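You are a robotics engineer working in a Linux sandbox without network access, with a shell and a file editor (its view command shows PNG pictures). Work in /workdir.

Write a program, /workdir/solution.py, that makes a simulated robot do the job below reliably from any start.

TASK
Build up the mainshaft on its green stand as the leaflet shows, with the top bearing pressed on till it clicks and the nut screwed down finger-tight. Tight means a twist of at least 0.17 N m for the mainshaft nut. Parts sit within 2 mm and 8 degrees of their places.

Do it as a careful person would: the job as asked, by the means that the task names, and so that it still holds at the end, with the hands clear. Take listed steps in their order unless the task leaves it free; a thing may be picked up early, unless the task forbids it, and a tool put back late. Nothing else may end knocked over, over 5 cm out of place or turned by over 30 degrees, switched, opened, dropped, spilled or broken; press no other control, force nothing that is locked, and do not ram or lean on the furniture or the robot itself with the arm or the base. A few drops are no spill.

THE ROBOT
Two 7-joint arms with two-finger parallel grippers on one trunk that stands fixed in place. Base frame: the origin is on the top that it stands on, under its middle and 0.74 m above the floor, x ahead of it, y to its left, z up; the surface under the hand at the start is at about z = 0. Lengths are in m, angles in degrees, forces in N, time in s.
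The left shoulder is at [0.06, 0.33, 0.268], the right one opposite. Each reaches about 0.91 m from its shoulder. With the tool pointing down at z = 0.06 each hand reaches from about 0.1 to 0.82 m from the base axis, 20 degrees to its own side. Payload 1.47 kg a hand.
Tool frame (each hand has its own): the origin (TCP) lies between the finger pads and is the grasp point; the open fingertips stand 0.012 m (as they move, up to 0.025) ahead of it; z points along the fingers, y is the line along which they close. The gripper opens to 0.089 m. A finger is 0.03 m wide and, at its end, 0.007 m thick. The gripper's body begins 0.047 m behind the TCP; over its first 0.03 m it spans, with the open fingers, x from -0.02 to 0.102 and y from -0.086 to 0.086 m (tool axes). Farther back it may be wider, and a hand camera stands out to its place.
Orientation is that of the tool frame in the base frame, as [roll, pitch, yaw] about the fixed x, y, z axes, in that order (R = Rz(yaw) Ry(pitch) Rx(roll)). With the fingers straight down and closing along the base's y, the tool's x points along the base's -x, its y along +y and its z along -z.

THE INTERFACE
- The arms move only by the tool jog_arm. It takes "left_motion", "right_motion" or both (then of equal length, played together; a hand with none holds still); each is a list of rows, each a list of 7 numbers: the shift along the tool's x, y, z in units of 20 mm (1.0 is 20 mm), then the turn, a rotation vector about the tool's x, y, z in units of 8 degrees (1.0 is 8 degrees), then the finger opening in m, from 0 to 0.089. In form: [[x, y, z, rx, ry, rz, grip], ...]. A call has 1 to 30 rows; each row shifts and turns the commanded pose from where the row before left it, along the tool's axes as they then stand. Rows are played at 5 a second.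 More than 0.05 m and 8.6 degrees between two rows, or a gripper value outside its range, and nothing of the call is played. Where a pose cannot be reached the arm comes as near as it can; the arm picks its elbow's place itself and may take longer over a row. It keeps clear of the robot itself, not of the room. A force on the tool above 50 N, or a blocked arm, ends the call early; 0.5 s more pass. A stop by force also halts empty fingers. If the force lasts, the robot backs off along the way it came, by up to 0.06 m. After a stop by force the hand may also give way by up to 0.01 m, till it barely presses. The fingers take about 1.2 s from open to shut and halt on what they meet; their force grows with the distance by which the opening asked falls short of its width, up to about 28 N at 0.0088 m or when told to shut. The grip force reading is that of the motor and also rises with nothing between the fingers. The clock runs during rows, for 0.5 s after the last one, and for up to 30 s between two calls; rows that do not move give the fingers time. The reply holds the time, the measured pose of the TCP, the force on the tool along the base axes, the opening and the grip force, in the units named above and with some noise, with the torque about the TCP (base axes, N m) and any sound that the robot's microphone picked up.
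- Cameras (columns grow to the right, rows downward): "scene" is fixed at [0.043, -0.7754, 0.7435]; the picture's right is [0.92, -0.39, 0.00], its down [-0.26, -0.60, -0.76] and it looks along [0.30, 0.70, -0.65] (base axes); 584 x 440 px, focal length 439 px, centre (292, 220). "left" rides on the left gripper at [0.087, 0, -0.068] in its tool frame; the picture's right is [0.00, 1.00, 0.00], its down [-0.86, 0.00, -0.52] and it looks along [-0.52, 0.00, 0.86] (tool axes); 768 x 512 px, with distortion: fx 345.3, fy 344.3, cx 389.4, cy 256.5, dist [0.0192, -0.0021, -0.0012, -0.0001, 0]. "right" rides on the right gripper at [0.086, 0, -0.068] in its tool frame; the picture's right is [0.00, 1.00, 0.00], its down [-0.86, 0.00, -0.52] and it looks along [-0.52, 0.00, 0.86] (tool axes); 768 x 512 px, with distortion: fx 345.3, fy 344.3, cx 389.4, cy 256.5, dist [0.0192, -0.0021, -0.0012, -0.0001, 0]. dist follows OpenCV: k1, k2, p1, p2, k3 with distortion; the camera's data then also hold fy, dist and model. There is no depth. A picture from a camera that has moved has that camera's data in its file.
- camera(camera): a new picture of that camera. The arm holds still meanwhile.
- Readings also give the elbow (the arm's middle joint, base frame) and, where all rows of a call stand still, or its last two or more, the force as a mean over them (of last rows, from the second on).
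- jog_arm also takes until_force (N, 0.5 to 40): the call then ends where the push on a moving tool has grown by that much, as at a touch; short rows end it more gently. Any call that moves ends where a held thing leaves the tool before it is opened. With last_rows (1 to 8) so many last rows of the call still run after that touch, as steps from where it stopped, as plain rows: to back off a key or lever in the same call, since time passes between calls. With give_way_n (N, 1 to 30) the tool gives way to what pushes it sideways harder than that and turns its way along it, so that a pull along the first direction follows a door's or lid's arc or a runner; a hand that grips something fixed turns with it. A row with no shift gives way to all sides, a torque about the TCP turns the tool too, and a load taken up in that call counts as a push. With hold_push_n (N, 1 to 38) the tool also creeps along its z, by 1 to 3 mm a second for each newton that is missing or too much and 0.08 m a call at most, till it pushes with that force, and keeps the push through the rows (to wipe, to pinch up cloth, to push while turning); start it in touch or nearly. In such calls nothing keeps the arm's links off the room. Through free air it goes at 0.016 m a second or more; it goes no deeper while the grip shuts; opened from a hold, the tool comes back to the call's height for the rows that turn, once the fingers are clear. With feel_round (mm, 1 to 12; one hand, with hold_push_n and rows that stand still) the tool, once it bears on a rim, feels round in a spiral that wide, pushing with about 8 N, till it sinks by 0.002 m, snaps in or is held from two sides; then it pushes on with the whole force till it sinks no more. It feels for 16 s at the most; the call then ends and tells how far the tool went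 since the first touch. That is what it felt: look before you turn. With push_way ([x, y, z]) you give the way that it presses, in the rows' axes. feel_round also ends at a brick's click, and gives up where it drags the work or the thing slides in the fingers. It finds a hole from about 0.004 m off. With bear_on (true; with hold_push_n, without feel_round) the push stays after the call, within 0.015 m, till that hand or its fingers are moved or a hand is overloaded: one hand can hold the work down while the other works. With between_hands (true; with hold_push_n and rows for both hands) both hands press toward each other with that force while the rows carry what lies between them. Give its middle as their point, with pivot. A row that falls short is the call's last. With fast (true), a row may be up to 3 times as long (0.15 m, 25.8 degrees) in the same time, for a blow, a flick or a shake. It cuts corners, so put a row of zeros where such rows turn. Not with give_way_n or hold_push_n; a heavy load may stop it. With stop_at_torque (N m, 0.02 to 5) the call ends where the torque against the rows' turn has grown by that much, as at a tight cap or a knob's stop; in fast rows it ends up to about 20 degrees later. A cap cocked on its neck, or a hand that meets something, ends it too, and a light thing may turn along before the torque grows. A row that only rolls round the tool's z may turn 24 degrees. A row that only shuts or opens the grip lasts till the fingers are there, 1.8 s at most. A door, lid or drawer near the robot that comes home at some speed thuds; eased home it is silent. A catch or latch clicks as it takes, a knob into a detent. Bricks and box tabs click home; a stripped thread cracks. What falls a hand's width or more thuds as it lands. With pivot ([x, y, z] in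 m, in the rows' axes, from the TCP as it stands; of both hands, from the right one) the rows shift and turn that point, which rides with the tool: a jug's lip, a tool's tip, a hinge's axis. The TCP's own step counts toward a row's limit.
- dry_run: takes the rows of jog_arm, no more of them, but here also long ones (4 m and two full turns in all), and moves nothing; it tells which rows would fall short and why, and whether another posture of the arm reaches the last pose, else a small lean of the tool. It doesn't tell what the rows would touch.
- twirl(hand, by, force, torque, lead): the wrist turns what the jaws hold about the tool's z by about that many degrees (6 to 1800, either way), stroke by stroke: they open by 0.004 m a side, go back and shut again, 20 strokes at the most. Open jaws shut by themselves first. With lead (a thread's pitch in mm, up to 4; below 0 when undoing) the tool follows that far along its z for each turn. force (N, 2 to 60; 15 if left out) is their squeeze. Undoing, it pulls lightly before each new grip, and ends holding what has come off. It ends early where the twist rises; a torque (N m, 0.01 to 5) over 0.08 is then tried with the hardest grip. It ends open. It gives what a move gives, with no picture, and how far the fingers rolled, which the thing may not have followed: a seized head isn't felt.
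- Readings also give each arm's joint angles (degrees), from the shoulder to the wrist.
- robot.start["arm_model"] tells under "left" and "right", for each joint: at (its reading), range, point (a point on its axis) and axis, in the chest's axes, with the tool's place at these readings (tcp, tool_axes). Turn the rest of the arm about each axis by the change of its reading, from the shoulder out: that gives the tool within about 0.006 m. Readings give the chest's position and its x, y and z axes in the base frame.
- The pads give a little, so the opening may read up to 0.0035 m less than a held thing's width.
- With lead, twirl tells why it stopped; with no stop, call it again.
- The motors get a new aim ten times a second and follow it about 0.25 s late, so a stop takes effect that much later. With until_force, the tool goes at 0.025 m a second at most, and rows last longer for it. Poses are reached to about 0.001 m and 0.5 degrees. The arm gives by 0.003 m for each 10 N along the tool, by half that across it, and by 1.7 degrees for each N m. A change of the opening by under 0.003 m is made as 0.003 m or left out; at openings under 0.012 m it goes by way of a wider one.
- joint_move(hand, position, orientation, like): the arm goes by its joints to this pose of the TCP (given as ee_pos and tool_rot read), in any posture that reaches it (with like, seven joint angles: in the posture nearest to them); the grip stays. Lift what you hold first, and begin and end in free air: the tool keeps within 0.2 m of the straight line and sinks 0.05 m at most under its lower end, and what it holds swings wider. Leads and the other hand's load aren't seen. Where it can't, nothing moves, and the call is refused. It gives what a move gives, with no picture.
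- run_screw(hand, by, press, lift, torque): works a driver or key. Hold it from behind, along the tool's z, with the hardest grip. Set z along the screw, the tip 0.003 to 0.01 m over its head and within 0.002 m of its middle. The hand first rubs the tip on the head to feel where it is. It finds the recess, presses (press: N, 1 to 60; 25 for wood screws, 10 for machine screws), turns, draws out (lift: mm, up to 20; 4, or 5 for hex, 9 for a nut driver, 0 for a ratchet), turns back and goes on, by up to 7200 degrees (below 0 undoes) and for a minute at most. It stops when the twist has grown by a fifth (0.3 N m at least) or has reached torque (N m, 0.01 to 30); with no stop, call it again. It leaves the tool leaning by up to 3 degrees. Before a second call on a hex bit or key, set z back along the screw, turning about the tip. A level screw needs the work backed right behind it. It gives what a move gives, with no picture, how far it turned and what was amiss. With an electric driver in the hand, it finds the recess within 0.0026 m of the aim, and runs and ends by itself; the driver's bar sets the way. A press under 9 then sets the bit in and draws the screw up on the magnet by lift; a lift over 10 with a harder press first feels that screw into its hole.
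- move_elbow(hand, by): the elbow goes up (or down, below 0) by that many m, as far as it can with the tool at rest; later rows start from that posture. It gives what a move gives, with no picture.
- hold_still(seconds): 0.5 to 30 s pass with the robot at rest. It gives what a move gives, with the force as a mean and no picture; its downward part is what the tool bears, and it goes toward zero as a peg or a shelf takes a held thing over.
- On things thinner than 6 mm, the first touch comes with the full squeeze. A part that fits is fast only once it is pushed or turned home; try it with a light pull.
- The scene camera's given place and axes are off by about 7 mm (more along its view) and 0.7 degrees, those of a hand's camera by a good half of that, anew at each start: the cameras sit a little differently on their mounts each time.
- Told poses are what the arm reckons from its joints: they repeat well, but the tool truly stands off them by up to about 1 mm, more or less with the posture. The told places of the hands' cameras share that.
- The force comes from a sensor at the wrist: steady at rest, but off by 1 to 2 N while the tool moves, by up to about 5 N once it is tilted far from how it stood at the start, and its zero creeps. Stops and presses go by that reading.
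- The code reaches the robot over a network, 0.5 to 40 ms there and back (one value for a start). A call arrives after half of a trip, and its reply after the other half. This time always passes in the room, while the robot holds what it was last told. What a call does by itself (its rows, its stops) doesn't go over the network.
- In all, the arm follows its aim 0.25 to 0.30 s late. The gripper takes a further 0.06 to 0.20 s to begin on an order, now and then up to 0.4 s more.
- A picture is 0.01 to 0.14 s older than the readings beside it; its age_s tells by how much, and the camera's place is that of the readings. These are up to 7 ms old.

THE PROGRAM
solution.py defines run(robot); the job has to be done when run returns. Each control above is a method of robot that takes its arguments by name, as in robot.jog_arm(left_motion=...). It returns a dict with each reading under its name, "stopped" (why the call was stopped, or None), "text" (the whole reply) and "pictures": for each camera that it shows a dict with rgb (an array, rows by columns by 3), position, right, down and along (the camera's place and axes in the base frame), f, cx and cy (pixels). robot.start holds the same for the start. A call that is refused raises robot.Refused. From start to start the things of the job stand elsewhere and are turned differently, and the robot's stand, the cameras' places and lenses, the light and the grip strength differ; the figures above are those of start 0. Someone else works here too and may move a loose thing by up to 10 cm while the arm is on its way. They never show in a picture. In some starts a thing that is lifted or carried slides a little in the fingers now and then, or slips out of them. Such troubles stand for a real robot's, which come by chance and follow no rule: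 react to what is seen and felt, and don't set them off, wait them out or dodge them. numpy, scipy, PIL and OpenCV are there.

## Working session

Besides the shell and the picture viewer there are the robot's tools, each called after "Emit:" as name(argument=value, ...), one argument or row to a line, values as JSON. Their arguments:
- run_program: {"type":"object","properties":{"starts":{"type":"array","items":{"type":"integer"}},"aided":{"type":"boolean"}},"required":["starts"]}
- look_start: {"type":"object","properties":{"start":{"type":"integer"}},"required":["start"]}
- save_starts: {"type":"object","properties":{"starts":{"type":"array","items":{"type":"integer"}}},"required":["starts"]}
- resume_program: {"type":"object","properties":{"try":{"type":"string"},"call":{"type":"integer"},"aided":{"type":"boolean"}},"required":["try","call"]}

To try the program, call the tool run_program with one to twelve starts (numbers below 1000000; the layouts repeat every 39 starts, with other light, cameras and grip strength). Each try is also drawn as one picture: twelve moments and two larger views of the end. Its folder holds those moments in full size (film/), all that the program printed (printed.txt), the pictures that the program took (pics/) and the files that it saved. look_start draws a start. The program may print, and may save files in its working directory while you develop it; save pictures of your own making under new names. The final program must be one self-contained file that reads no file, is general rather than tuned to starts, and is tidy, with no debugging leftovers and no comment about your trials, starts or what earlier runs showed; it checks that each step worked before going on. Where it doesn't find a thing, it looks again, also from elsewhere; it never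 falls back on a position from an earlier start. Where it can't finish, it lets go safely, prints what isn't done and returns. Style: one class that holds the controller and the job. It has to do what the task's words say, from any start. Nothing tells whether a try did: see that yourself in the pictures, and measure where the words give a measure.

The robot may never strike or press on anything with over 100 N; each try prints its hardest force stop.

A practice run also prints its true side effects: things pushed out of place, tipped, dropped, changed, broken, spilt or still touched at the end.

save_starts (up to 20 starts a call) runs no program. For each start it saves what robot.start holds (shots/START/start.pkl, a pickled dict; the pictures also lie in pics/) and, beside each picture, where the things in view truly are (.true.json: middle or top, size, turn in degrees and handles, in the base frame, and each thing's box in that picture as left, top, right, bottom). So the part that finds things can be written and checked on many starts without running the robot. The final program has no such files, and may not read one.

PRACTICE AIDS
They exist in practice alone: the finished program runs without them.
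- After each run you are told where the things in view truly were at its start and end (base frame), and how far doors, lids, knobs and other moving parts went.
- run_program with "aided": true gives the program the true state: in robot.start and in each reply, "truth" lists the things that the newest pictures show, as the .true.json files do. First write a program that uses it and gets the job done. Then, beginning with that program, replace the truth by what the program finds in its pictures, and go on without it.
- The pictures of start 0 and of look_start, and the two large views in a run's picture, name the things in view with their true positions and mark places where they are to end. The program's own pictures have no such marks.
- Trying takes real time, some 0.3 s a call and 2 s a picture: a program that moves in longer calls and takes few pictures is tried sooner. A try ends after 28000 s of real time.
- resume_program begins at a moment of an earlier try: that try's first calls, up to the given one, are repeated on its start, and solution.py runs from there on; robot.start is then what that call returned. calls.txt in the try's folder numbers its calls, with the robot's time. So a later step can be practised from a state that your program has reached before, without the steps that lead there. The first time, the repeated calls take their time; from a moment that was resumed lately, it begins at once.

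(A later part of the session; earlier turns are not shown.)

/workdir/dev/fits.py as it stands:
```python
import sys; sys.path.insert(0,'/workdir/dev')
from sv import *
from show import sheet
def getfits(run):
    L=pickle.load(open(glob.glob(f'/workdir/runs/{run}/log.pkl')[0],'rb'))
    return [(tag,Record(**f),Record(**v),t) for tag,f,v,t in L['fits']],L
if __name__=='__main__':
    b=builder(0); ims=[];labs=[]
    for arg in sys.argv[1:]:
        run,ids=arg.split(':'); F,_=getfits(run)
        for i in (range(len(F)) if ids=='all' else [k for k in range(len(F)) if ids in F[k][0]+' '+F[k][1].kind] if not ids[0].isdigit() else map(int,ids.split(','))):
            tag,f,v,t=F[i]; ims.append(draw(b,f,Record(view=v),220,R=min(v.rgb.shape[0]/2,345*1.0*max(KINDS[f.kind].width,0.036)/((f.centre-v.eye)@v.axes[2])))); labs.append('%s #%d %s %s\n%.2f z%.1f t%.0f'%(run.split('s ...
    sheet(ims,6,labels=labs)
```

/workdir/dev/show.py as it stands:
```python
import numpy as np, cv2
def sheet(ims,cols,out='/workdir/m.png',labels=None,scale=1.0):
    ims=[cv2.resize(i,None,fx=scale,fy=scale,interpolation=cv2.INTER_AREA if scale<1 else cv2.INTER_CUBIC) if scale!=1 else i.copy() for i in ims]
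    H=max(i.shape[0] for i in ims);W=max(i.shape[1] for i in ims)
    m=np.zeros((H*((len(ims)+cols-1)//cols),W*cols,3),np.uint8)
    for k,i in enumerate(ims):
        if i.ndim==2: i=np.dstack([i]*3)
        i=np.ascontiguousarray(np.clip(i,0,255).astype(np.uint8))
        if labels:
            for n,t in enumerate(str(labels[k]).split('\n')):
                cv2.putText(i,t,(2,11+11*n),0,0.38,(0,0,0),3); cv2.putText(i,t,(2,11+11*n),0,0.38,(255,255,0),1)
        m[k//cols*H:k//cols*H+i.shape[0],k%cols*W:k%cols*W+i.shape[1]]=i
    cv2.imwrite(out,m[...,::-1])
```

```bash
cd /workdir; cat src/c4_find.py; cat dev/x13*
```

```text
    # ------------------------------------------------------------- finding things

    def mosaic(self, views, points, measure):
        """What the measure gives for the pictures as they lie on a grid, averaged; and how well each cell is seen."""
        total, weights = 0.0, 0.0
        for view in views:
            flat, seen = self.from_above(view, view.rgb, points)
            weight = seen * np.maximum(self.unit(view.eye - points)[..., 2] - 0.55, 0) ** 2
            if weight.any():
                total, weights = total + weight * measure(view, flat, seen), weights + weight
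        return total / (weights + np.full(points.shape[:2], 0.01)), weights

    def find_boards(self):
        def wood(view, flat, _):
            return np.linalg.norm(self.tint(view, cv2.blur(flat, (2, 2)))[..., :2] - WOOD, axis=2) < 0.13

        points = self.bench_grid(0.002, BOARD)
        mask = cv2.morphologyEx((self.mosaic(self.views, points, wood)[0] > 0.5).astype(np.uint8),
                                cv2.MORPH_OPEN, np.ones((7, 7)))
        self.boards = []
        for outline in cv2.findContours(mask, cv2.RETR_EXTERNAL, cv2.CHAIN_APPROX_SIMPLE)[0]:
            (column, row), sides, angle = cv2.minAreaRect(outline)
            if min(sides) > 80:
                self.boards.append(Record(centre=points[0, 0, :2] + 0.002 * np.array([row, column]), yaw=-angle,
                                          half=0.001 * (np.array(sides[::-1]) + 1)))

    def round_places(self, points):
        """The places on the grid round which the pictures show circular edges, and how clearly; the best first."""
        x, y = np.meshgrid(*[np.arange(-16.0, 17)] * 2)
        square = np.maximum(x * x + y * y, 1)
        rings = [np.exp(-(np.sqrt(square) - radius) ** 2) for radius in np.arange(4, 16, 1.25)]

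        def roundness(view, flat, seen):
            field = self.edge_field(flat, faint=0.06) * seen[..., None]
            along, across = cv2.split(field)
            answers = [cv2.filter2D(along, -1, ring * (x * x - y * y) / square / ring.sum())
                       + cv2.filter2D(across, -1, ring * 2 * x * y / square / ring.sum()) for ring in rings]
            return cv2.dilate(np.linalg.norm(np.maximum(answers, 0), axis=0), np.ones((3, 3)))

        return self.peaks(points, cv2.GaussianBlur(self.mosaic(self.views, points, roundness)[0], (0, 0), 1.5))

    def changed_places(self):
        """The places where something shows that was not there at the first look, and how clearly; the best first."""
        def detail(_, flat, seen):
            shade, seen = np.log(flat.mean(axis=2, dtype=np.float32) + 12), seen.astype(np.float32)
            around = cv2.GaussianBlur(shade * seen, (0, 0), 7) / (cv2.GaussianBlur(seen, (0, 0), 7) + 1e-4)
            return cv2.GaussianBlur(shade, (0, 0), 1) - around

        if self.first_look is None:
            return []
        points, window = self.bench_grid(0.002, 0), np.ones((3, 3))
        points[..., 2] = self.ground_height(points, 0)
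        before, seen_before = self.mosaic(self.first_look.views, points, detail)
        now, seen = self.mosaic(self.views, points, detail)
        change = np.maximum(np.maximum(now - cv2.dilate(before, window), cv2.erode(before, window) - now), 0)
        change = 10 * np.minimum(cv2.GaussianBlur(change * (np.minimum(seen, seen_before) > 0.02), (0, 0), 4),
                                 cv2.GaussianBlur(np.abs(now), (0, 0), 4))
        return self.peaks(points, change * np.where(self.astray(points), 0.2, 1))

    def peaks(self, points, votes):
        """The places off the shaft and the robot at which the votes peak, with these votes; the best first."""
        peaks = ((votes == cv2.dilate(votes, np.ones((11, 11)))) & (votes > 0.15) & (self.body_distance(points) > 0.002)
                 & (np.linalg.norm(points[..., :2] - self.stand, axis=-1) > 0.036))
        return sorted(zip(points[peaks], votes[peaks]), key=lambda pair: -pair[1])

    def astray(self, points):
        """How far astray the points are: 1 by the bench's other work or at the leaflets' foot, 2 beyond it."""
        ahead, aside = np.moveaxis(points[..., :2] - self.stand, -1, 0)
        busy = (np.abs(aside) > 0.46) | ((ahead > 0.21) & (np.abs(aside) < 0.25)) | ((ahead > -0.06) & (aside > 0.35))
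        return np.where(ahead > 0.25, 2, busy)

    def miscolour(self, part, patches):
        """How far the colour of the part's top is from that of its kind; a glint may have paled it."""
        radius, height, red, blue, darkest, brightest = FACES[part.kind]
        around = np.radians(np.arange(0, 360, 15))[:, None]
        ring = (part.centre + (height / 1000 - KINDS[part.kind].height / 2) * part.axis
                + radius / 1000 * (np.cos(around) * part.mark + np.sin(around) * np.cross(part.axis, part.mark)))
        if self.lies(part):
            ring, darkest, brightest = part.centre + 0.2 * (ring - ring.mean(axis=0)), -3, 1
        tints = np.array([np.median(self.tint(p.view, self.sample(p.view.rgb, self.project(p.view, ring))), axis=0)
                          for p in patches])
        paled = np.linspace(0, 1.15, 24)
        allowed = self.lies(part) | (paled >= np.interp(tints[:, 2:], (-0.1, 0.5), (0.65, 0)))
        off = np.linalg.norm(tints[:, None, :2] - paled[:, None] * (red, blue), axis=2) + 9 * ~allowed
        glint = 0.7 if len(patches) < 3 else 0
        return (max(np.median(off.min(axis=1)) - 0.08, 0) + 0.5 * max(darkest - np.median(tints[:, 2]), 0)
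                + 0.5 * max(tints[:, 2].min() - brightest - glint, 0))

    def foot(self, part):
        """The part's lowest point."""
        kind, axis = KINDS[part.kind], part.axis * (1 if part.axis[2] > 0 else -1)
        return part.centre - (kind.height * axis + kind.width * self.unit(UP - axis[2] * axis)) / 2

    def supports(self, part):
        """How far the part would rise to rest on what is surely under it, on a slab nearby, and on a pedestal."""
        foot = self.foot(part)
        return np.array([self.ground_height(np.array([foot, part.centre]), -0.006).min(),
                         self.ground_height(part.centre[None])[0], BOARD + PEDESTAL * self.thin(part)]) - foot[2]

    def judged(self, part, patches):
        """The part with its score lessened where its colour or its height over the ground is amiss."""
        sunk, rise, _ = self.supports(part)
        afloat = max(-rise - PEDESTAL * self.thin(part) - 0.004, sunk - 0.005, 0)
        part.raw = part.score, self.miscolour(part, patches), afloat  # DEBUG
        part.score = part.score - 40 * afloat - self.miscolour(part, patches)
        return part

    def guesses(self, views, place, kinds):
        """The likeliest fits of parts of these kinds that stand or lean at the place."""
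        patches = self.best_patches(views, place, 0.042, 5)
        ground, found = self.ground_height(place[None])[0], []
        for name in kinds if patches else ():
            kind = KINDS[name]
            middle = np.r_[place[:2], ground + kind.height / 2 + 0.007 * (kind.height < 0.008)]
            part = Record(kind=name, centre=middle, axis=UP, mark=AHEAD)
            part = self.fit(part, patches[:3], (0.003, 0.003, 0.002, 0.12, 0.12, 0.3), rounds=4, tries=120)
            found.append(self.judged(part, patches))
        return [self.refit(part, patches, ((0.002, 0.002, 0.1), (0.003, 0.003, 0.25)))
                for part in sorted(found, key=lambda part: -part.score)[:4] if part.score > 0.2]

    def fallen_guesses(self, views, place, kinds):
        """The likeliest fits of parts of these kinds that lean or lie on their side at the place."""
        patches, found = self.best_patches(views, np.r_[place[:2], place[2] + 0.015], 0.042, 5), []
        for name in kinds if len(patches) > 1 else ():
            for lean, doubt, step in ((20, 0.15, 60), (45, 0.15, 45), (90, 0.03, 30))[:2 + (name not in TOPPLING)]:
                starts = []
                for yaw in range(0, 360, step):
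                    level = self.turn(UP, yaw)
                    part = Record(kind=name, centre=place, axis=self.turn(level[:, 1], lean) @ UP, mark=level[:, 1])
                    part.centre = place + (place - self.foot(part)) * UP
                    spread = (0.007, 0.007, 0.001 + doubt / 50, 0.4 if lean == 90 else 0.2, doubt, 0.2)
                    starts.append(self.fit(part, patches[:3], spread, about=level, rounds=4, tries=300))
                starts.sort(key=lambda part: -part.score)
                found += [self.refit(part, patches, ((0.003, 0.003, 0.1),)) for part in starts[:len(starts) // 4]]
        return found

    def refit(self, part, patches, doubts):
        """The best of several fits, one for each doubt about the part's place and height (m) and lean (radians).

        A part that seems to lean is also tried level, which is the likelier where the ground is even.
        """
        fits = [self.fit(part, patches, (shift, shift, rise, lean, lean, 0.25), about=self.axes_of(part))
                for shift, rise, lean in doubts]
        best = max((self.judged(fit, patches) for fit in fits),
                   key=lambda fit: fit.score - 15 * abs(fit.centre[2] - part.centre[2]))
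        if not 7 < self.angle(best.axis, UP) < 35:
            return best
        level = Record(**{**vars(best), "axis": UP, "mark": self.unit(best.mark * (1, 1, 0))})
        level = self.judged(self.fit(level, patches, (0.003, 0.003, 0.002, 0.01, 0.01, 0.25)), patches)
        reach = KINDS[part.kind].width / 2
        even = self.ground_height(best.centre[None], reach) == self.ground_height(best.centre[None], -reach)
        return level if level.score > best.score - 0.08 * even[0] else best

    def fixture(self, part):
        """How well a fit is explained by what was there at the first look: a pedestal, or the same edges."""
        if self.first_look is None:
            return 0.0
        for old in self.first_look.parts:
            if np.linalg.norm((old.centre - part.centre)[:2]) < 0.008:
                return 0.25 * self.thin(old)
        patches = self.best_patches(self.first_look.views, part.centre, 0.042, 4)
        return np.clip(self.agreement(part, patches, np.zeros((1, 6)), 1)[0][0], 0, 0.35)

    def merit(self, part, votes, known):
        """How likely a fit is a real part: more so where one is known to be, less so where none was."""
        refuted = sum(kind == part.kind and np.linalg.norm(place - part.centre) < 0.02 for kind, place in self.refuted)
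        odd = ((part.kind in UPTURNED.values()) + int(0.2 < abs(part.axis[2]) < 0.87)
               + int(self.lies(part) and self.thin(part)))
        again = any(old.kind == part.kind and np.linalg.norm(old.centre - part.centre) < 0.008 for old in known)
        doubt = -0.1 if again else 0.25 * bool(self.astray(part.centre)) + self.fixture(part)
        return part.score + 0.5 * min(votes, 0.7) - doubt - 0.15 * (odd + refuted)

    def find_parts(self):
        """Finds the parts that are still needed in the pictures of the bench."""
        most = len(self.needed) + 8 + 3 * self.mishaps
        searches = [(self.guesses, self.round_places(self.bench_grid(0.002, 0.022))[:most])] * 3
        searches.append((self.fallen_guesses, self.changed_places()[:most]))
        known, guesses, self.parts = [part for part in self.parts if part.score > 0.5], [], []
        for turn, (guess, places) in enumerate(searches):
            sure = [part for part in self.parts if part.score > 0.62 - 0.12 * (part.kind == "hub")]
            kinds = [name for name in dict.fromkeys(self.needed) if self.lacks(name, sure)]
            likely = [part for part in self.parts if part.score > 0.55]
            kinds += [UPTURNED[name] for name in UPTURNED if turn >= 2 and self.lacks(name, likely)]
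            for place, votes in places:
                if self.stands_apart(place, sure):
                    guesses += [(self.merit(part, votes, known), part) for part in guess(self.views, place, kinds)
                                if part.score > 0.2 + 0.17 * self.astray(part.centre)]
            self.parts = []
            for merit, part in sorted(guesses, key=lambda pair: -pair[0]):
                if (merit > 0.45 and self.body_distance(part.centre) > 0 and self.stands_apart(part.centre, self.parts)
                        and self.lacks(self.upright(part.kind), self.parts)):
                    self.parts.append(part)
        self.dbg = guesses  # DEBUG
        for part in self.parts:
            self.set_level(part)
        if self.first_look is None:
            self.first_look = Record(views=self.views, parts=[Record(**vars(part)) for part in self.parts])

    @staticmethod
    def upright(name):
        return name.split()[0]

    def lacks(self, name, parts):
        """Whether more parts of this kind are needed than these."""
        return sum(self.upright(part.kind) == name for part in parts) < self.needed.count(name)

    @staticmethod
    def lies(part):
        """Whether the part lies on its side."""
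        return abs(part.axis[2]) < 0.5

    @staticmethod
    def thin(part):
        return KINDS[part.kind].height < 0.008

    @staticmethod
    def stands_apart(place, parts):
        return all(np.linalg.norm((place - part.centre)[:2]) > KINDS[part.kind].width / 2 + 0.005 for part in parts)

    def set_level(self, part, eye=None):
        """Takes a part that hardly leans as level, and any part as resting on the ground or pedestal just under it."""
        if self.angle(part.axis, UP) < 7:
            part.axis, part.mark = UP, self.unit(part.mark * (1, 1, 0))
        errors, ray = self.supports(part), UP if eye is None else eye - part.centre
        error = errors[np.argmin(np.abs(errors))]
        if abs(error) < 0.0035 or errors[0] > 0:
            part.centre = part.centre + error * ray / ray[2]

    def find_clutter(self):
        """Marks what else stands on the bench, and the bare places on which a part can be put down."""
        def strange(view, flat, _):
            tint = self.tint(view, flat)
            rough = cv2.blur(np.abs(tint[..., 2] - cv2.blur(tint[..., 2], (3, 3))), (3, 3))
            return (np.linalg.norm(tint[..., :2] - on_board[..., None] * WOOD, axis=2) > 0.12) | (rough > 0.06)

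        points = self.bench_grid(0.004, 0.012)
        on_board = self.ground_height(points) > 0
        odd, weights = self.mosaic(self.views, points, strange)
        known = np.minimum(self.room_distance(points), self.post_distance(points, self.part_posts()))
        edges = cv2.morphologyEx(on_board.astype(np.uint8), cv2.MORPH_GRADIENT, np.ones((9, 9))) > 0
        on_plate = (np.abs(points[..., :2] - self.stand) < 0.06).all(axis=-1)
        other = ndimage.binary_opening((odd > 0.6) & (known > 0.015) & ~edges & ~on_plate, np.ones((2, 2)))
        spots = points[::2, ::2][other[::2, ::2]]
        self.clutter = np.c_[spots[:, :2], np.tile((0.005, 0.085), (len(spots), 1))]
        room = 0.004 * ndimage.distance_transform_edt(np.pad((odd < 0.4) & (weights > 0.05) & ~edges & ~on_plate, 1))
        self.bare = points[::6, ::6][room[1:-1:6, 1:-1:6] > 0.042]
        self.dbg = odd, other, room[1:-1, 1:-1] > 0.042  # DEBUG

    def locate_shaft(self, hand, views):
        """Finds the shaft's tip as this arm reckons it, in its pictures from all sides."""
        tip = Record(kind="tip", centre=np.r_[self.stand, SHAFT_TOP - 0.01], axis=UP, mark=AHEAD)
        patches = [self.patch(Record(**{**vars(view), "blockers": NOTHING}), tip.centre, 0.035) for view in views]
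        fits = [self.fit(tip, patches, (0.006, 0.006, 0.0007, 1e-4, 1e-4, 1e-4), tries=300) for _ in range(4)]
        tip = max(fits, key=lambda fit: fit.score)
        print("tip", hand, (tip.centre * 1000).round(1), [round(f.score, 2) for f in fits])  # DEBUG
        if tip.score < 0.33:
            self.arms[hand].grey = None
            if not any(arm.over_shaft for arm in self.arms.values()):
                self.refuted.append(("tip", tip.centre))
                self.stand = None
            raise RuntimeError("the shaft's tip was not found")
        self.arms[hand].shaft = self.arms[hand].tip = self.stand = tip.centre[:2]
        self.arms[hand].over_shaft = True

    def survey(self):
        """Looks the bench over with both hands; a hand that does so for the first time also checks its camera."""
        if self.stand is None:
            self.find_stand()
        height, self.views = self.random.uniform(0.24, 0.3) if self.views else 0.3, []
        cells = self.bench_grid(0.03, 0.015)[2:-1 if self.mishaps > 1 else -3, 1:-1].reshape(-1, 3)
        for hand, arm in sorted(self.arms.items(), key=lambda item: self.parked(item[0])):
            self.park(HANDS[hand == "left"])
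            circle = self.circle_shaft(hand) if arm.grey is None else []
            views = circle + self.look_over(hand, cells[cells[:, 1] * arm.side < 0.04], height, 8)
            if arm.grey is None and len(views) > 2:
                self.calibrate(hand, views, len(circle))
                if circle:
                    self.locate_shaft(hand, circle)
            self.views += views if arm.grey is not None else []
        self.look_closer()
        self.study()
        self.surveyed = True

    def look_closer(self):
        """Takes more pictures of those changed places that only one or two pictures show."""
        for hand in sorted(HANDS, key=self.parked):
            places = [place for place, _ in self.changed_places()[:len(self.needed) + 6]
                      if len(self.best_patches(self.views, place, 0.042, 3)) < 3]
            if places and self.arms[hand].grey is not None:
                self.park(HANDS[hand == "left"])
                self.views += self.look_over(hand, np.array(places), 0.25, 4, 0.015)

    def study(self):
        self.find_boards()
        self.find_parts()
        self.find_clutter()

    def sight(self, hand, part, doubts):
        """Takes a close picture of a part and sets its pose right; a view along its axis doesn't tell its lean."""
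        patch = self.patch(self.picture(hand), part.centre, 0.055)
        lean = 0.01 if abs(self.unit(patch.view.eye - part.centre) @ part.axis) > 0.92 else 0.3
        fit = self.refit(part, [patch], [(doubt, doubt / 2.5, min(60 * doubt, lean)) for doubt in doubts])
        self.report_fit("sight", fit, patch)  # DEBUG
        if fit.score < 0.42 - 0.08 * (part.kind == "hub" or self.angle(part.axis, UP) > 7):
            self.refuted.append((part.kind, part.centre))
            raise RuntimeError(f"the {KINDS[part.kind].name} is not where it was seen")
        self.set_level(fit, patch.view.eye)
        vars(part).update(vars(fit))

    def measure_held(self, hand):
        """Finds how the held part sits between the fingers; it has slid only where that fits clearly better."""
        held, (place, axes) = self.arms[hand].held, self.pose(hand)
        part = Record(kind=held.kind, centre=place + axes @ held.centre, axis=axes @ held.axis, mark=axes @ held.mark)
        view = self.picture(hand)
        view.blockers = NOTHING
        patches = [self.patch(view, part.centre, 0.045)]
        near, *far = [self.fit(part, patches, (shift, 0.0004, shift, 0.008, lean, 0.02), axes, axes)
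                      for shift, lean in ((0.001, 0.03), (0.003, 0.1), (0.006, 0.2), (0.006, 0.2), (0.008, 0.4))]
        ray = self.unit(near.centre - view.eye)
        near.centre = near.centre + 0.5 * ray * (ray @ (part.centre - near.centre))
        fit = max([near] + far, key=lambda fit: fit.score + 0.06 * (fit is near))
        self.report_fit("held" + " FAR" * (fit is not near), fit, patches[0])  # DEBUG
        if fit.score < 0.3:
            raise RuntimeError(f"the {KINDS[held.kind].name} does not sit well in the fingers")
        held.centre, held.mark = axes.T @ (fit.centre - place) * (1, 0, 1), axes.T @ fit.mark
        held.axis = self.unit(axes.T @ fit.axis * (1, abs(axes[:, 1] @ fit.axis) > 0.06, 1))

    def shaft_views(self):
        """Two pictures of the shaft from different sides."""
        hand = min((hand for hand in HANDS if self.arms[hand].over_shaft), key=self.parked)
        arm, views = self.arms[hand], []
        self.park(HANDS[hand == "left"])
        wrist = np.clip(self.joints(hand)[6], -150, 150) + self.random.uniform(-10, 10)
        for angle in wrist - np.sign(wrist) * np.array([0, 130, 65]):
            if len(views) < 2 and self.travel(hand, np.r_[arm.watch[:6], angle]):
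                views.append(self.picture(hand))
        if not views:
            raise RuntimeError("the shaft cannot be looked at")
        heights = np.arange(0.06, SHAFT_TOP - 0.005, 0.004)
        for view in views:
            view.blockers = np.array([(*arm.tip, z) for z in heights]), np.where(heights < SPLINE_TOP, 0.012, 0.0075)
        return views

    def has_landed(self, name, seat):
        """Whether a part is on the shaft that was not there after the last step, seen from the same postures."""
        hand, changes = self.last_look[0].hand, []
        around = np.radians(np.arange(0, 360, 10))
        ring = self.arms[hand].tip + FACES[name][0] / 1000 * np.c_[np.cos(around), np.sin(around)]
        heights = np.arange(seat, SHAFT_TOP + 0.002, 0.003) + FACES[name][1] / 1000
        rings = np.array([np.c_[ring, np.full(len(ring), height)] for height in heights])
        self.park(HANDS[hand == "left"])
        for old in self.last_look:
            if self.travel(hand, old.posture):
                then, now = (np.log(self.sample(cv2.blur(view.rgb, (5, 5)), self.project(view, rings)) + 12.0)
                             - np.log(np.median(view.rgb) + 12) for view in (old, self.picture(hand)))
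                changes.append(np.percentile(np.abs(now - then).max(axis=2), 65, axis=1))
        if not changes:
            raise RuntimeError("the shaft cannot be looked at")
        print("change", name, np.min(changes, axis=0).max().round(3), np.max(changes, axis=1).round(3).tolist())  # DEBUG
        return bool(np.min(changes, axis=0).max() > 0.18)

    def poses_on_shaft(self, name, seat, tip):
        """The poses that a part may have on the shaft, each with the doubt about its place and its lean.

        It may be on its seat or stuck above it; a thin ring that has fallen may also hang hooked on the tip.
        """
        kind, bore = KINDS[name], SHAPES[name][0][0][0] / 1000
        starts = [(seat, 0.0006, 0.03)] + [(z, 0.001, 0.06) for z in np.arange(seat + 0.004, SHAFT_TOP + 0.004, 0.007)]
        starts += [(seat + rise, bore / 2 - 0.006, 0.25) for rise in np.arange(0.003, 0.032, 0.002) if bore > 0.014]
        for underside, shift, lean in starts:
            part = Record(kind=name, centre=np.r_[tip, underside + kind.height / 2], axis=UP, mark=AHEAD)
            yield part, (shift, shift, 0.003, lean, lean, 0.3)
        for yaw in range(0, 360, 30) if self.mishaps and self.thin(part) else ():
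            axes = self.turn(UP, yaw) @ self.turn(LEFT, 68)
            centre = np.r_[tip, SHAFT_TOP] + 0.002 * self.turn(UP, yaw)[:, 0] + axes @ (bore, 0, kind.height / 2)
            yield Record(kind=name, centre=centre, axis=axes[:, 2], mark=axes[:, 0]), (0.0015,) * 3 + (0.15,) * 3

    def find_on_shaft(self, name, seat):
        """The part of this kind as it is seen on the shaft."""
        kind, views, fits = KINDS[name], self.shaft_views(), []
        tip = self.arms[views[0].hand].tip
        for part, spread in self.poses_on_shaft(name, seat, tip):
            patches = [self.patch(view, part.centre, 0.045) for view in views]
            fit = self.fit(part, patches, spread, rounds=7, tries=100 + round(600 * spread[3]))
            fit.score -= self.miscolour(fit, patches) + 100 * max(seat + kind.height / 2 - 0.003 - fit.centre[2], 0)
            fit.aside, fit.views = fit.centre[:2] - tip, views
            fits.append(fit)
        self.dbg = fits  # DEBUG
        best = max(fits, key=lambda fit: fit.score + 0.04 * (fit is fits[0]))
        for view in views: self.report_fit("on shaft %.1f %.1f/%.2f" % (1000 * (best.centre[2] - kind.height / 2 - seat), 1000 * np.linalg.norm(best.aside), fits[0].score), best, self.patch(view, best.centre, 0.04))  # DEBUG
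        return best

    def sits(self, part, height):
        """Whether a part on the shaft is level and centred, with its underside no higher than this.

        The edges of black parts show less clearly, so that more is allowed for them.
        """
        errors = (part.centre[2] - KINDS[part.kind].height / 2 - height, np.linalg.norm(part.aside),
                  self.angle(part.axis, UP))
        return (np.divide(errors, (0.0028, 0.0025, 7)) < (1.7 if part.kind in BLACK else 1)).all()


# ---- logged job
import pickle, time, builtins
_LOG=open('log.txt','w')
def print(*a,**k): builtins.print(*a,file=_LOG,flush=True)
np.set_printoptions(suppress=True,precision=1,linewidth=220)
class X(MainshaftBuilder):
    def report(s,tag,h):
        r=s.state; st=r['stopped']
        if st: st='TOUCH' if 'as much as was asked' in st else st
        ex=[l for l in r['text'].split('\n') if not any(l.startswith(k) for k in ('time','left_','right_','chest','left joints','right joints','stopped','hardest','stops so'))]
        print(' ',tag,h[0],' '.join('%.1f'%(v*1000) for v in r[h+'_ee_pos']),st or '','F',r[h+'_force'],r[h+'_torque'][2],'w',r[h+'_gripper_width'],r[h+'_grasp_force'],ex or '')
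    def peek(s,h):
        if 'truth' not in s.robot.start: return
        import sys,os; sys.path.insert(0,'/workdir/dev'); import truth as TR
        S=TR.shaft(int(os.getcwd().split('start')[-1])); held=s.arms[h].held; p,R=s.pose(h)
        T=[t for t in s.robot.camera(camera=h)['truth'] if TR.SHORT.get(t['name'])==held.kind and t['centre'][2]>0.06 and abs(t['centre'][2]-p[2])<0.05]
        for t in T:
            d=np.r_[np.array(t['centre'][:2])-S,t['centre'][2]-(p+R@held.centre)[2]]*1000
            print('     PEEK',held.kind,h[0],'off',d,'tool xy',(R.T@(d*(1,1,0)))[:2],'tilt',t['tilt'],'yaw',t['yaw'])
    def note(s,r):
        if r['stopped'] and 'as much as was asked' not in r['stopped']: print('  STOP',r['time'],r['stopped'])
        h=[l for l in r['text'].splitlines() if l.startswith('heard')]
        if h: print('  ',h,r['time'])
        return MainshaftBuilder.note(s,r)
    def report_fit(s,tag,f,p):
        v=p.view; c=s.project(v,f.centre); R=int(min(345*0.05/max((f.centre-v.eye)@v.axes[2],0.05),200))
        lo=np.clip(c-R,0,(760,500)).astype(int); w=Record(**vars(v)); w.rgb=v.rgb[lo[1]:lo[1]+2*R,lo[0]:lo[0]+2*R].copy(); w.centre=v.centre-lo
        s.fits.append((tag,dict(vars(f)),dict(vars(w)),s.state['time']))
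        print('  #%d'%(len(s.fits)-1),tag,f.kind,f.centre*1000,'tilt %.0f score %.2f'%(s.angle(f.axis,UP),f.score))
    def study(s):
        s.surveys.append(dict(views=[dict(vars(v)) for v in s.views],stand=s.stand,needed=list(s.needed),stack_top=s.stack_top,arms={h:dict(mount=a.mount,grey=a.grey,shaft=a.shaft,over_shaft=a.over_shaft) for h,a in s.arms.items()}))
        MainshaftBuilder.study(s)
        print('survey',len(s.views),'views',s.state['time'],{h:(a.over_shaft,a.mount*1000) for h,a in s.arms.items()},len(s.boards),'boards')
        print('  '+'; '.join('%s %.0f %.0f %.0f t%.0f %.2f'%(p.kind,*p.centre*1000,s.angle(p.axis,UP),p.score) for p in s.parts))
    def measure_held(s,h):
        held=s.arms[h].held; a,b=held.centre,held.axis
        MainshaftBuilder.measure_held(s,h)
        print('     held',a*1000,'->',held.centre*1000,'pitch %.1f -> %.1f'%tuple(np.degrees(np.arctan2(-v[0],-v[2])) for v in (b,held.axis)))
    def checkpoint(s,tag):
        d={k:v for k,v in vars(s).items() if k not in('robot','views','fits','surveys','dbg','state','first_look')}
        d['arms']={h:dict(vars(a),held=a.held and vars(a.held)) for h,a in s.arms.items()}; d['parts']=[vars(p) for p in s.parts]; d['boards']=[vars(p) for p in s.boards]
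        pickle.dump(d,open('ck_%07.1f_%s.pkl'%(s.state['time'],tag),'wb'))
    def do_step(s,name,seat):
        s.checkpoint('step_'+name); return MainshaftBuilder.do_step(s,name,seat)
    def lead_down(s,h,seat):
        s.checkpoint('lead_'+s.arms[h].held.kind); return MainshaftBuilder.lead_down(s,h,seat)
def restore(robot,f,cls=None):
    x=(cls or X).__new__(cls or X); d=pickle.load(open(f,'rb')); vars(x).update(d); x.robot=robot; x.state=robot.start; x.views=[]; x.fits=[]; x.surveys=[]
    x.arms={h:Record(**dict(a,held=a['held'] and Record(**a['held']))) for h,a in d['arms'].items()}; x.parts=[Record(**p) for p in d['parts']]; x.boards=[Record(**p) for p in d['boards']]
    return x
class C(X):
    def see_home(s,name,seat):
        if name in ('brass','shift') and s.cocks.get(seat,0)<(3 if name=='shift' else 2):
            part=s.find_on_shaft(name,seat)
            if s.sits(part,seat):
                s.cocks[seat]=s.cocks.get(seat,0)+1; print('COCKING',name)
                h=s.take_off(part)
                if h and s.hang_over_shaft(h,seat):
                    a=s.random.uniform(0,7); s.move(h,s.on_shaft(h,0.135)+0.0025*np.array([np.cos(a),np.sin(a),0]),stride=0.01,until_force=4); s.on_the_shaft=True; s.let_go(h); s.withdraw(h)
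                elif h: s.put_down(h); return False
                print('COCKED'); return s.see_home(name,seat)
        if name in ('brass','shift') and s.cocks.get(seat,0)<(3 if name=='shift' else 2):
            print('REAL'); h=s.take_off(part)
            if h: s.slip_on(h,seat)
            return s.on_the_shaft and s.see_home(name,seat)
        return X.see_home(s,name,seat)
    def do_step(s,name,seat):
        if len(s.needed)<=8: s.mishaps=9; raise RuntimeError('enough')
        return X.do_step(s,name,seat)
def run(robot):
    x=C(robot); x.fits=[]; x.surveys=[]; x.cocks={}
    try: x.build()
    finally: pickle.dump(dict(fits=x.fits,surveys=[]),open('log.pkl','wb'))
```

```bash
cd /workdir; grep -n -A40 "heard: thud'\] 880" runs/060_start1330/log.txt | head -70; python dev/fits.py 060_start1330:53,54,57,58,59,60; ls -la m.png
```

```text
187:   ['heard: thud'] 880.0
188-COCKED
189-  #57 on shaft 0.7 2.1/0.16 shift [282.2 -98.3  93.7] tilt 10 score 0.21
190-  #58 on shaft 0.7 2.1/0.16 shift [282.2 -98.3  93.7] tilt 10 score 0.21
191-The shift sleeve does not sit right and is taken off again.
192-take off right [-0.8 -0.1 -0.7] -0.86 1.29 [ 83. -19.   2. 143. -51.  90. -49.]
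193-  closed r 273.8 -93.6 108.5  F [-0.2, -1.3, 0.1] 0.15 w 0.0475 0.3 
194-  #59 on shaft -2.1 0.2/0.15 shift [280.3 -99.5  90.9] tilt 2 score 0.15
195-  #60 on shaft -2.1 0.2/0.15 shift [280.3 -99.5  90.9] tilt 2 score 0.15
196-== brass 910.3
197-plan right 180 0 0.018 0.08 [  5. -32.   0. 166.   0.  47.   5.]
198-  #61 sight brass [ 325.1 -304.5   20.7] tilt 1 score 0.91
199-  #62 sight brass [ 326.1 -304.7   21.7] tilt 0 score 0.92
200-  closed r 325.1 -305.0 38.7  F [-0.5, -0.1, 0.3] -0.01 w 0.0499 28.1 
201-  #63 held brass [280.5 -98.8 263. ] tilt 0 score 0.79
202-     held [-0.2 -0.  18.7] -> [ 0.5 -0.  17.7] pitch 0.1 -> 0.5
203-  gauge 13.37 r 269.9 -108.7 212.0 TOUCH F [0.2, 0.2, -0.5] -0.01 w 0.0499 28.2 
204-  gauge -12.67 r 289.3 -91.3 211.1 TOUCH F [-1.1, -0.7, -0.4] -0.01 w 0.0499 27.8 
205-    GAUGE brass right shift 0.35 play 13.02/12.30
206-  gauge 12.94 r 288.1 -109.9 211.9 TOUCH F [-1.1, 0.3, -0.4] 0.0 w 0.0499 27.8 
207-  gauge -12.90 r 270.9 -90.6 211.7 TOUCH F [-0.2, -1.1, -0.6] -0.01 w 0.0499 27.7 
208-    GAUGE brass right shift 0.02 play 12.92/12.30
209-  lower 144.4 -> 144.6 r 279.7 -100.1 165.3  F [-0.7, -0.2, -0.3] 0.0 w 0.0499 27.7 
210-  #64 on shaft 0.2 6.9/0.05 brass [ 283.8 -105.4  105.2] tilt 14 score 0.74
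211-  #65 on shaft 0.2 6.9/0.05 brass [ 283.8 -105.4  105.2] tilt 14 score 0.74
212-REAL
213-take off right [-0.8  0.  -0.6] -0.91 1.08 [  4. -17.  -1. 144.  54.  94.  45.]
214-  closed r 290.0 -116.7 127.1  F [-1.3, 0.6, 0.5] -0.09 w 0.0488 26.5 
215-  #66 held FAR brass [ 288.5 -103.1  252.6] tilt 3 score 0.51
216-     held [14.4 -0.  20.9] -> [27.4  0.  19.3] pitch 50.8 -> 53.6
217-  #67 held FAR brass [ 283.1 -100.7  257.4] tilt 3 score 0.58
218-     held [27.4  0.  19.3] -> [33.1 -0.  20.1] pitch 53.6 -> 56.3
219-  #68 held FAR brass [ 281.7 -100.9  257.6] tilt 3 score 0.54
220-     held [33.1 -0.  20.1] -> [37.5 -0.  20.8] pitch 56.3 -> 58.9
221-  #69 held FAR brass [280.3 -99.7 257.6] tilt 3 score 0.56
222-     held [37.5 -0.  20.8] -> [41.3 -0.  22.7] pitch 58.9 -> 61.2
223-  #70 held FAR brass [280.3 -99.1 257.8] tilt 2 score 0.54
224-     held [41.3 -0.  22.7] -> [44.9 -0.  24.4] pitch 61.2 -> 63.3
225-  STOP 1012.9 stopped (right hand): the held thing left the tool; the commanded pose is now the measured one
226-   ['heard: thud'] 1012.9
227-off posture right [ 43.3   2.9   5.6  92.2   1.8 110.5  -3.9] [ 65.  19.   0. 106.  -6.  76. -13.]
-rw-r--r-- 1 agent agent 452724 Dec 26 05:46 m.png
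```

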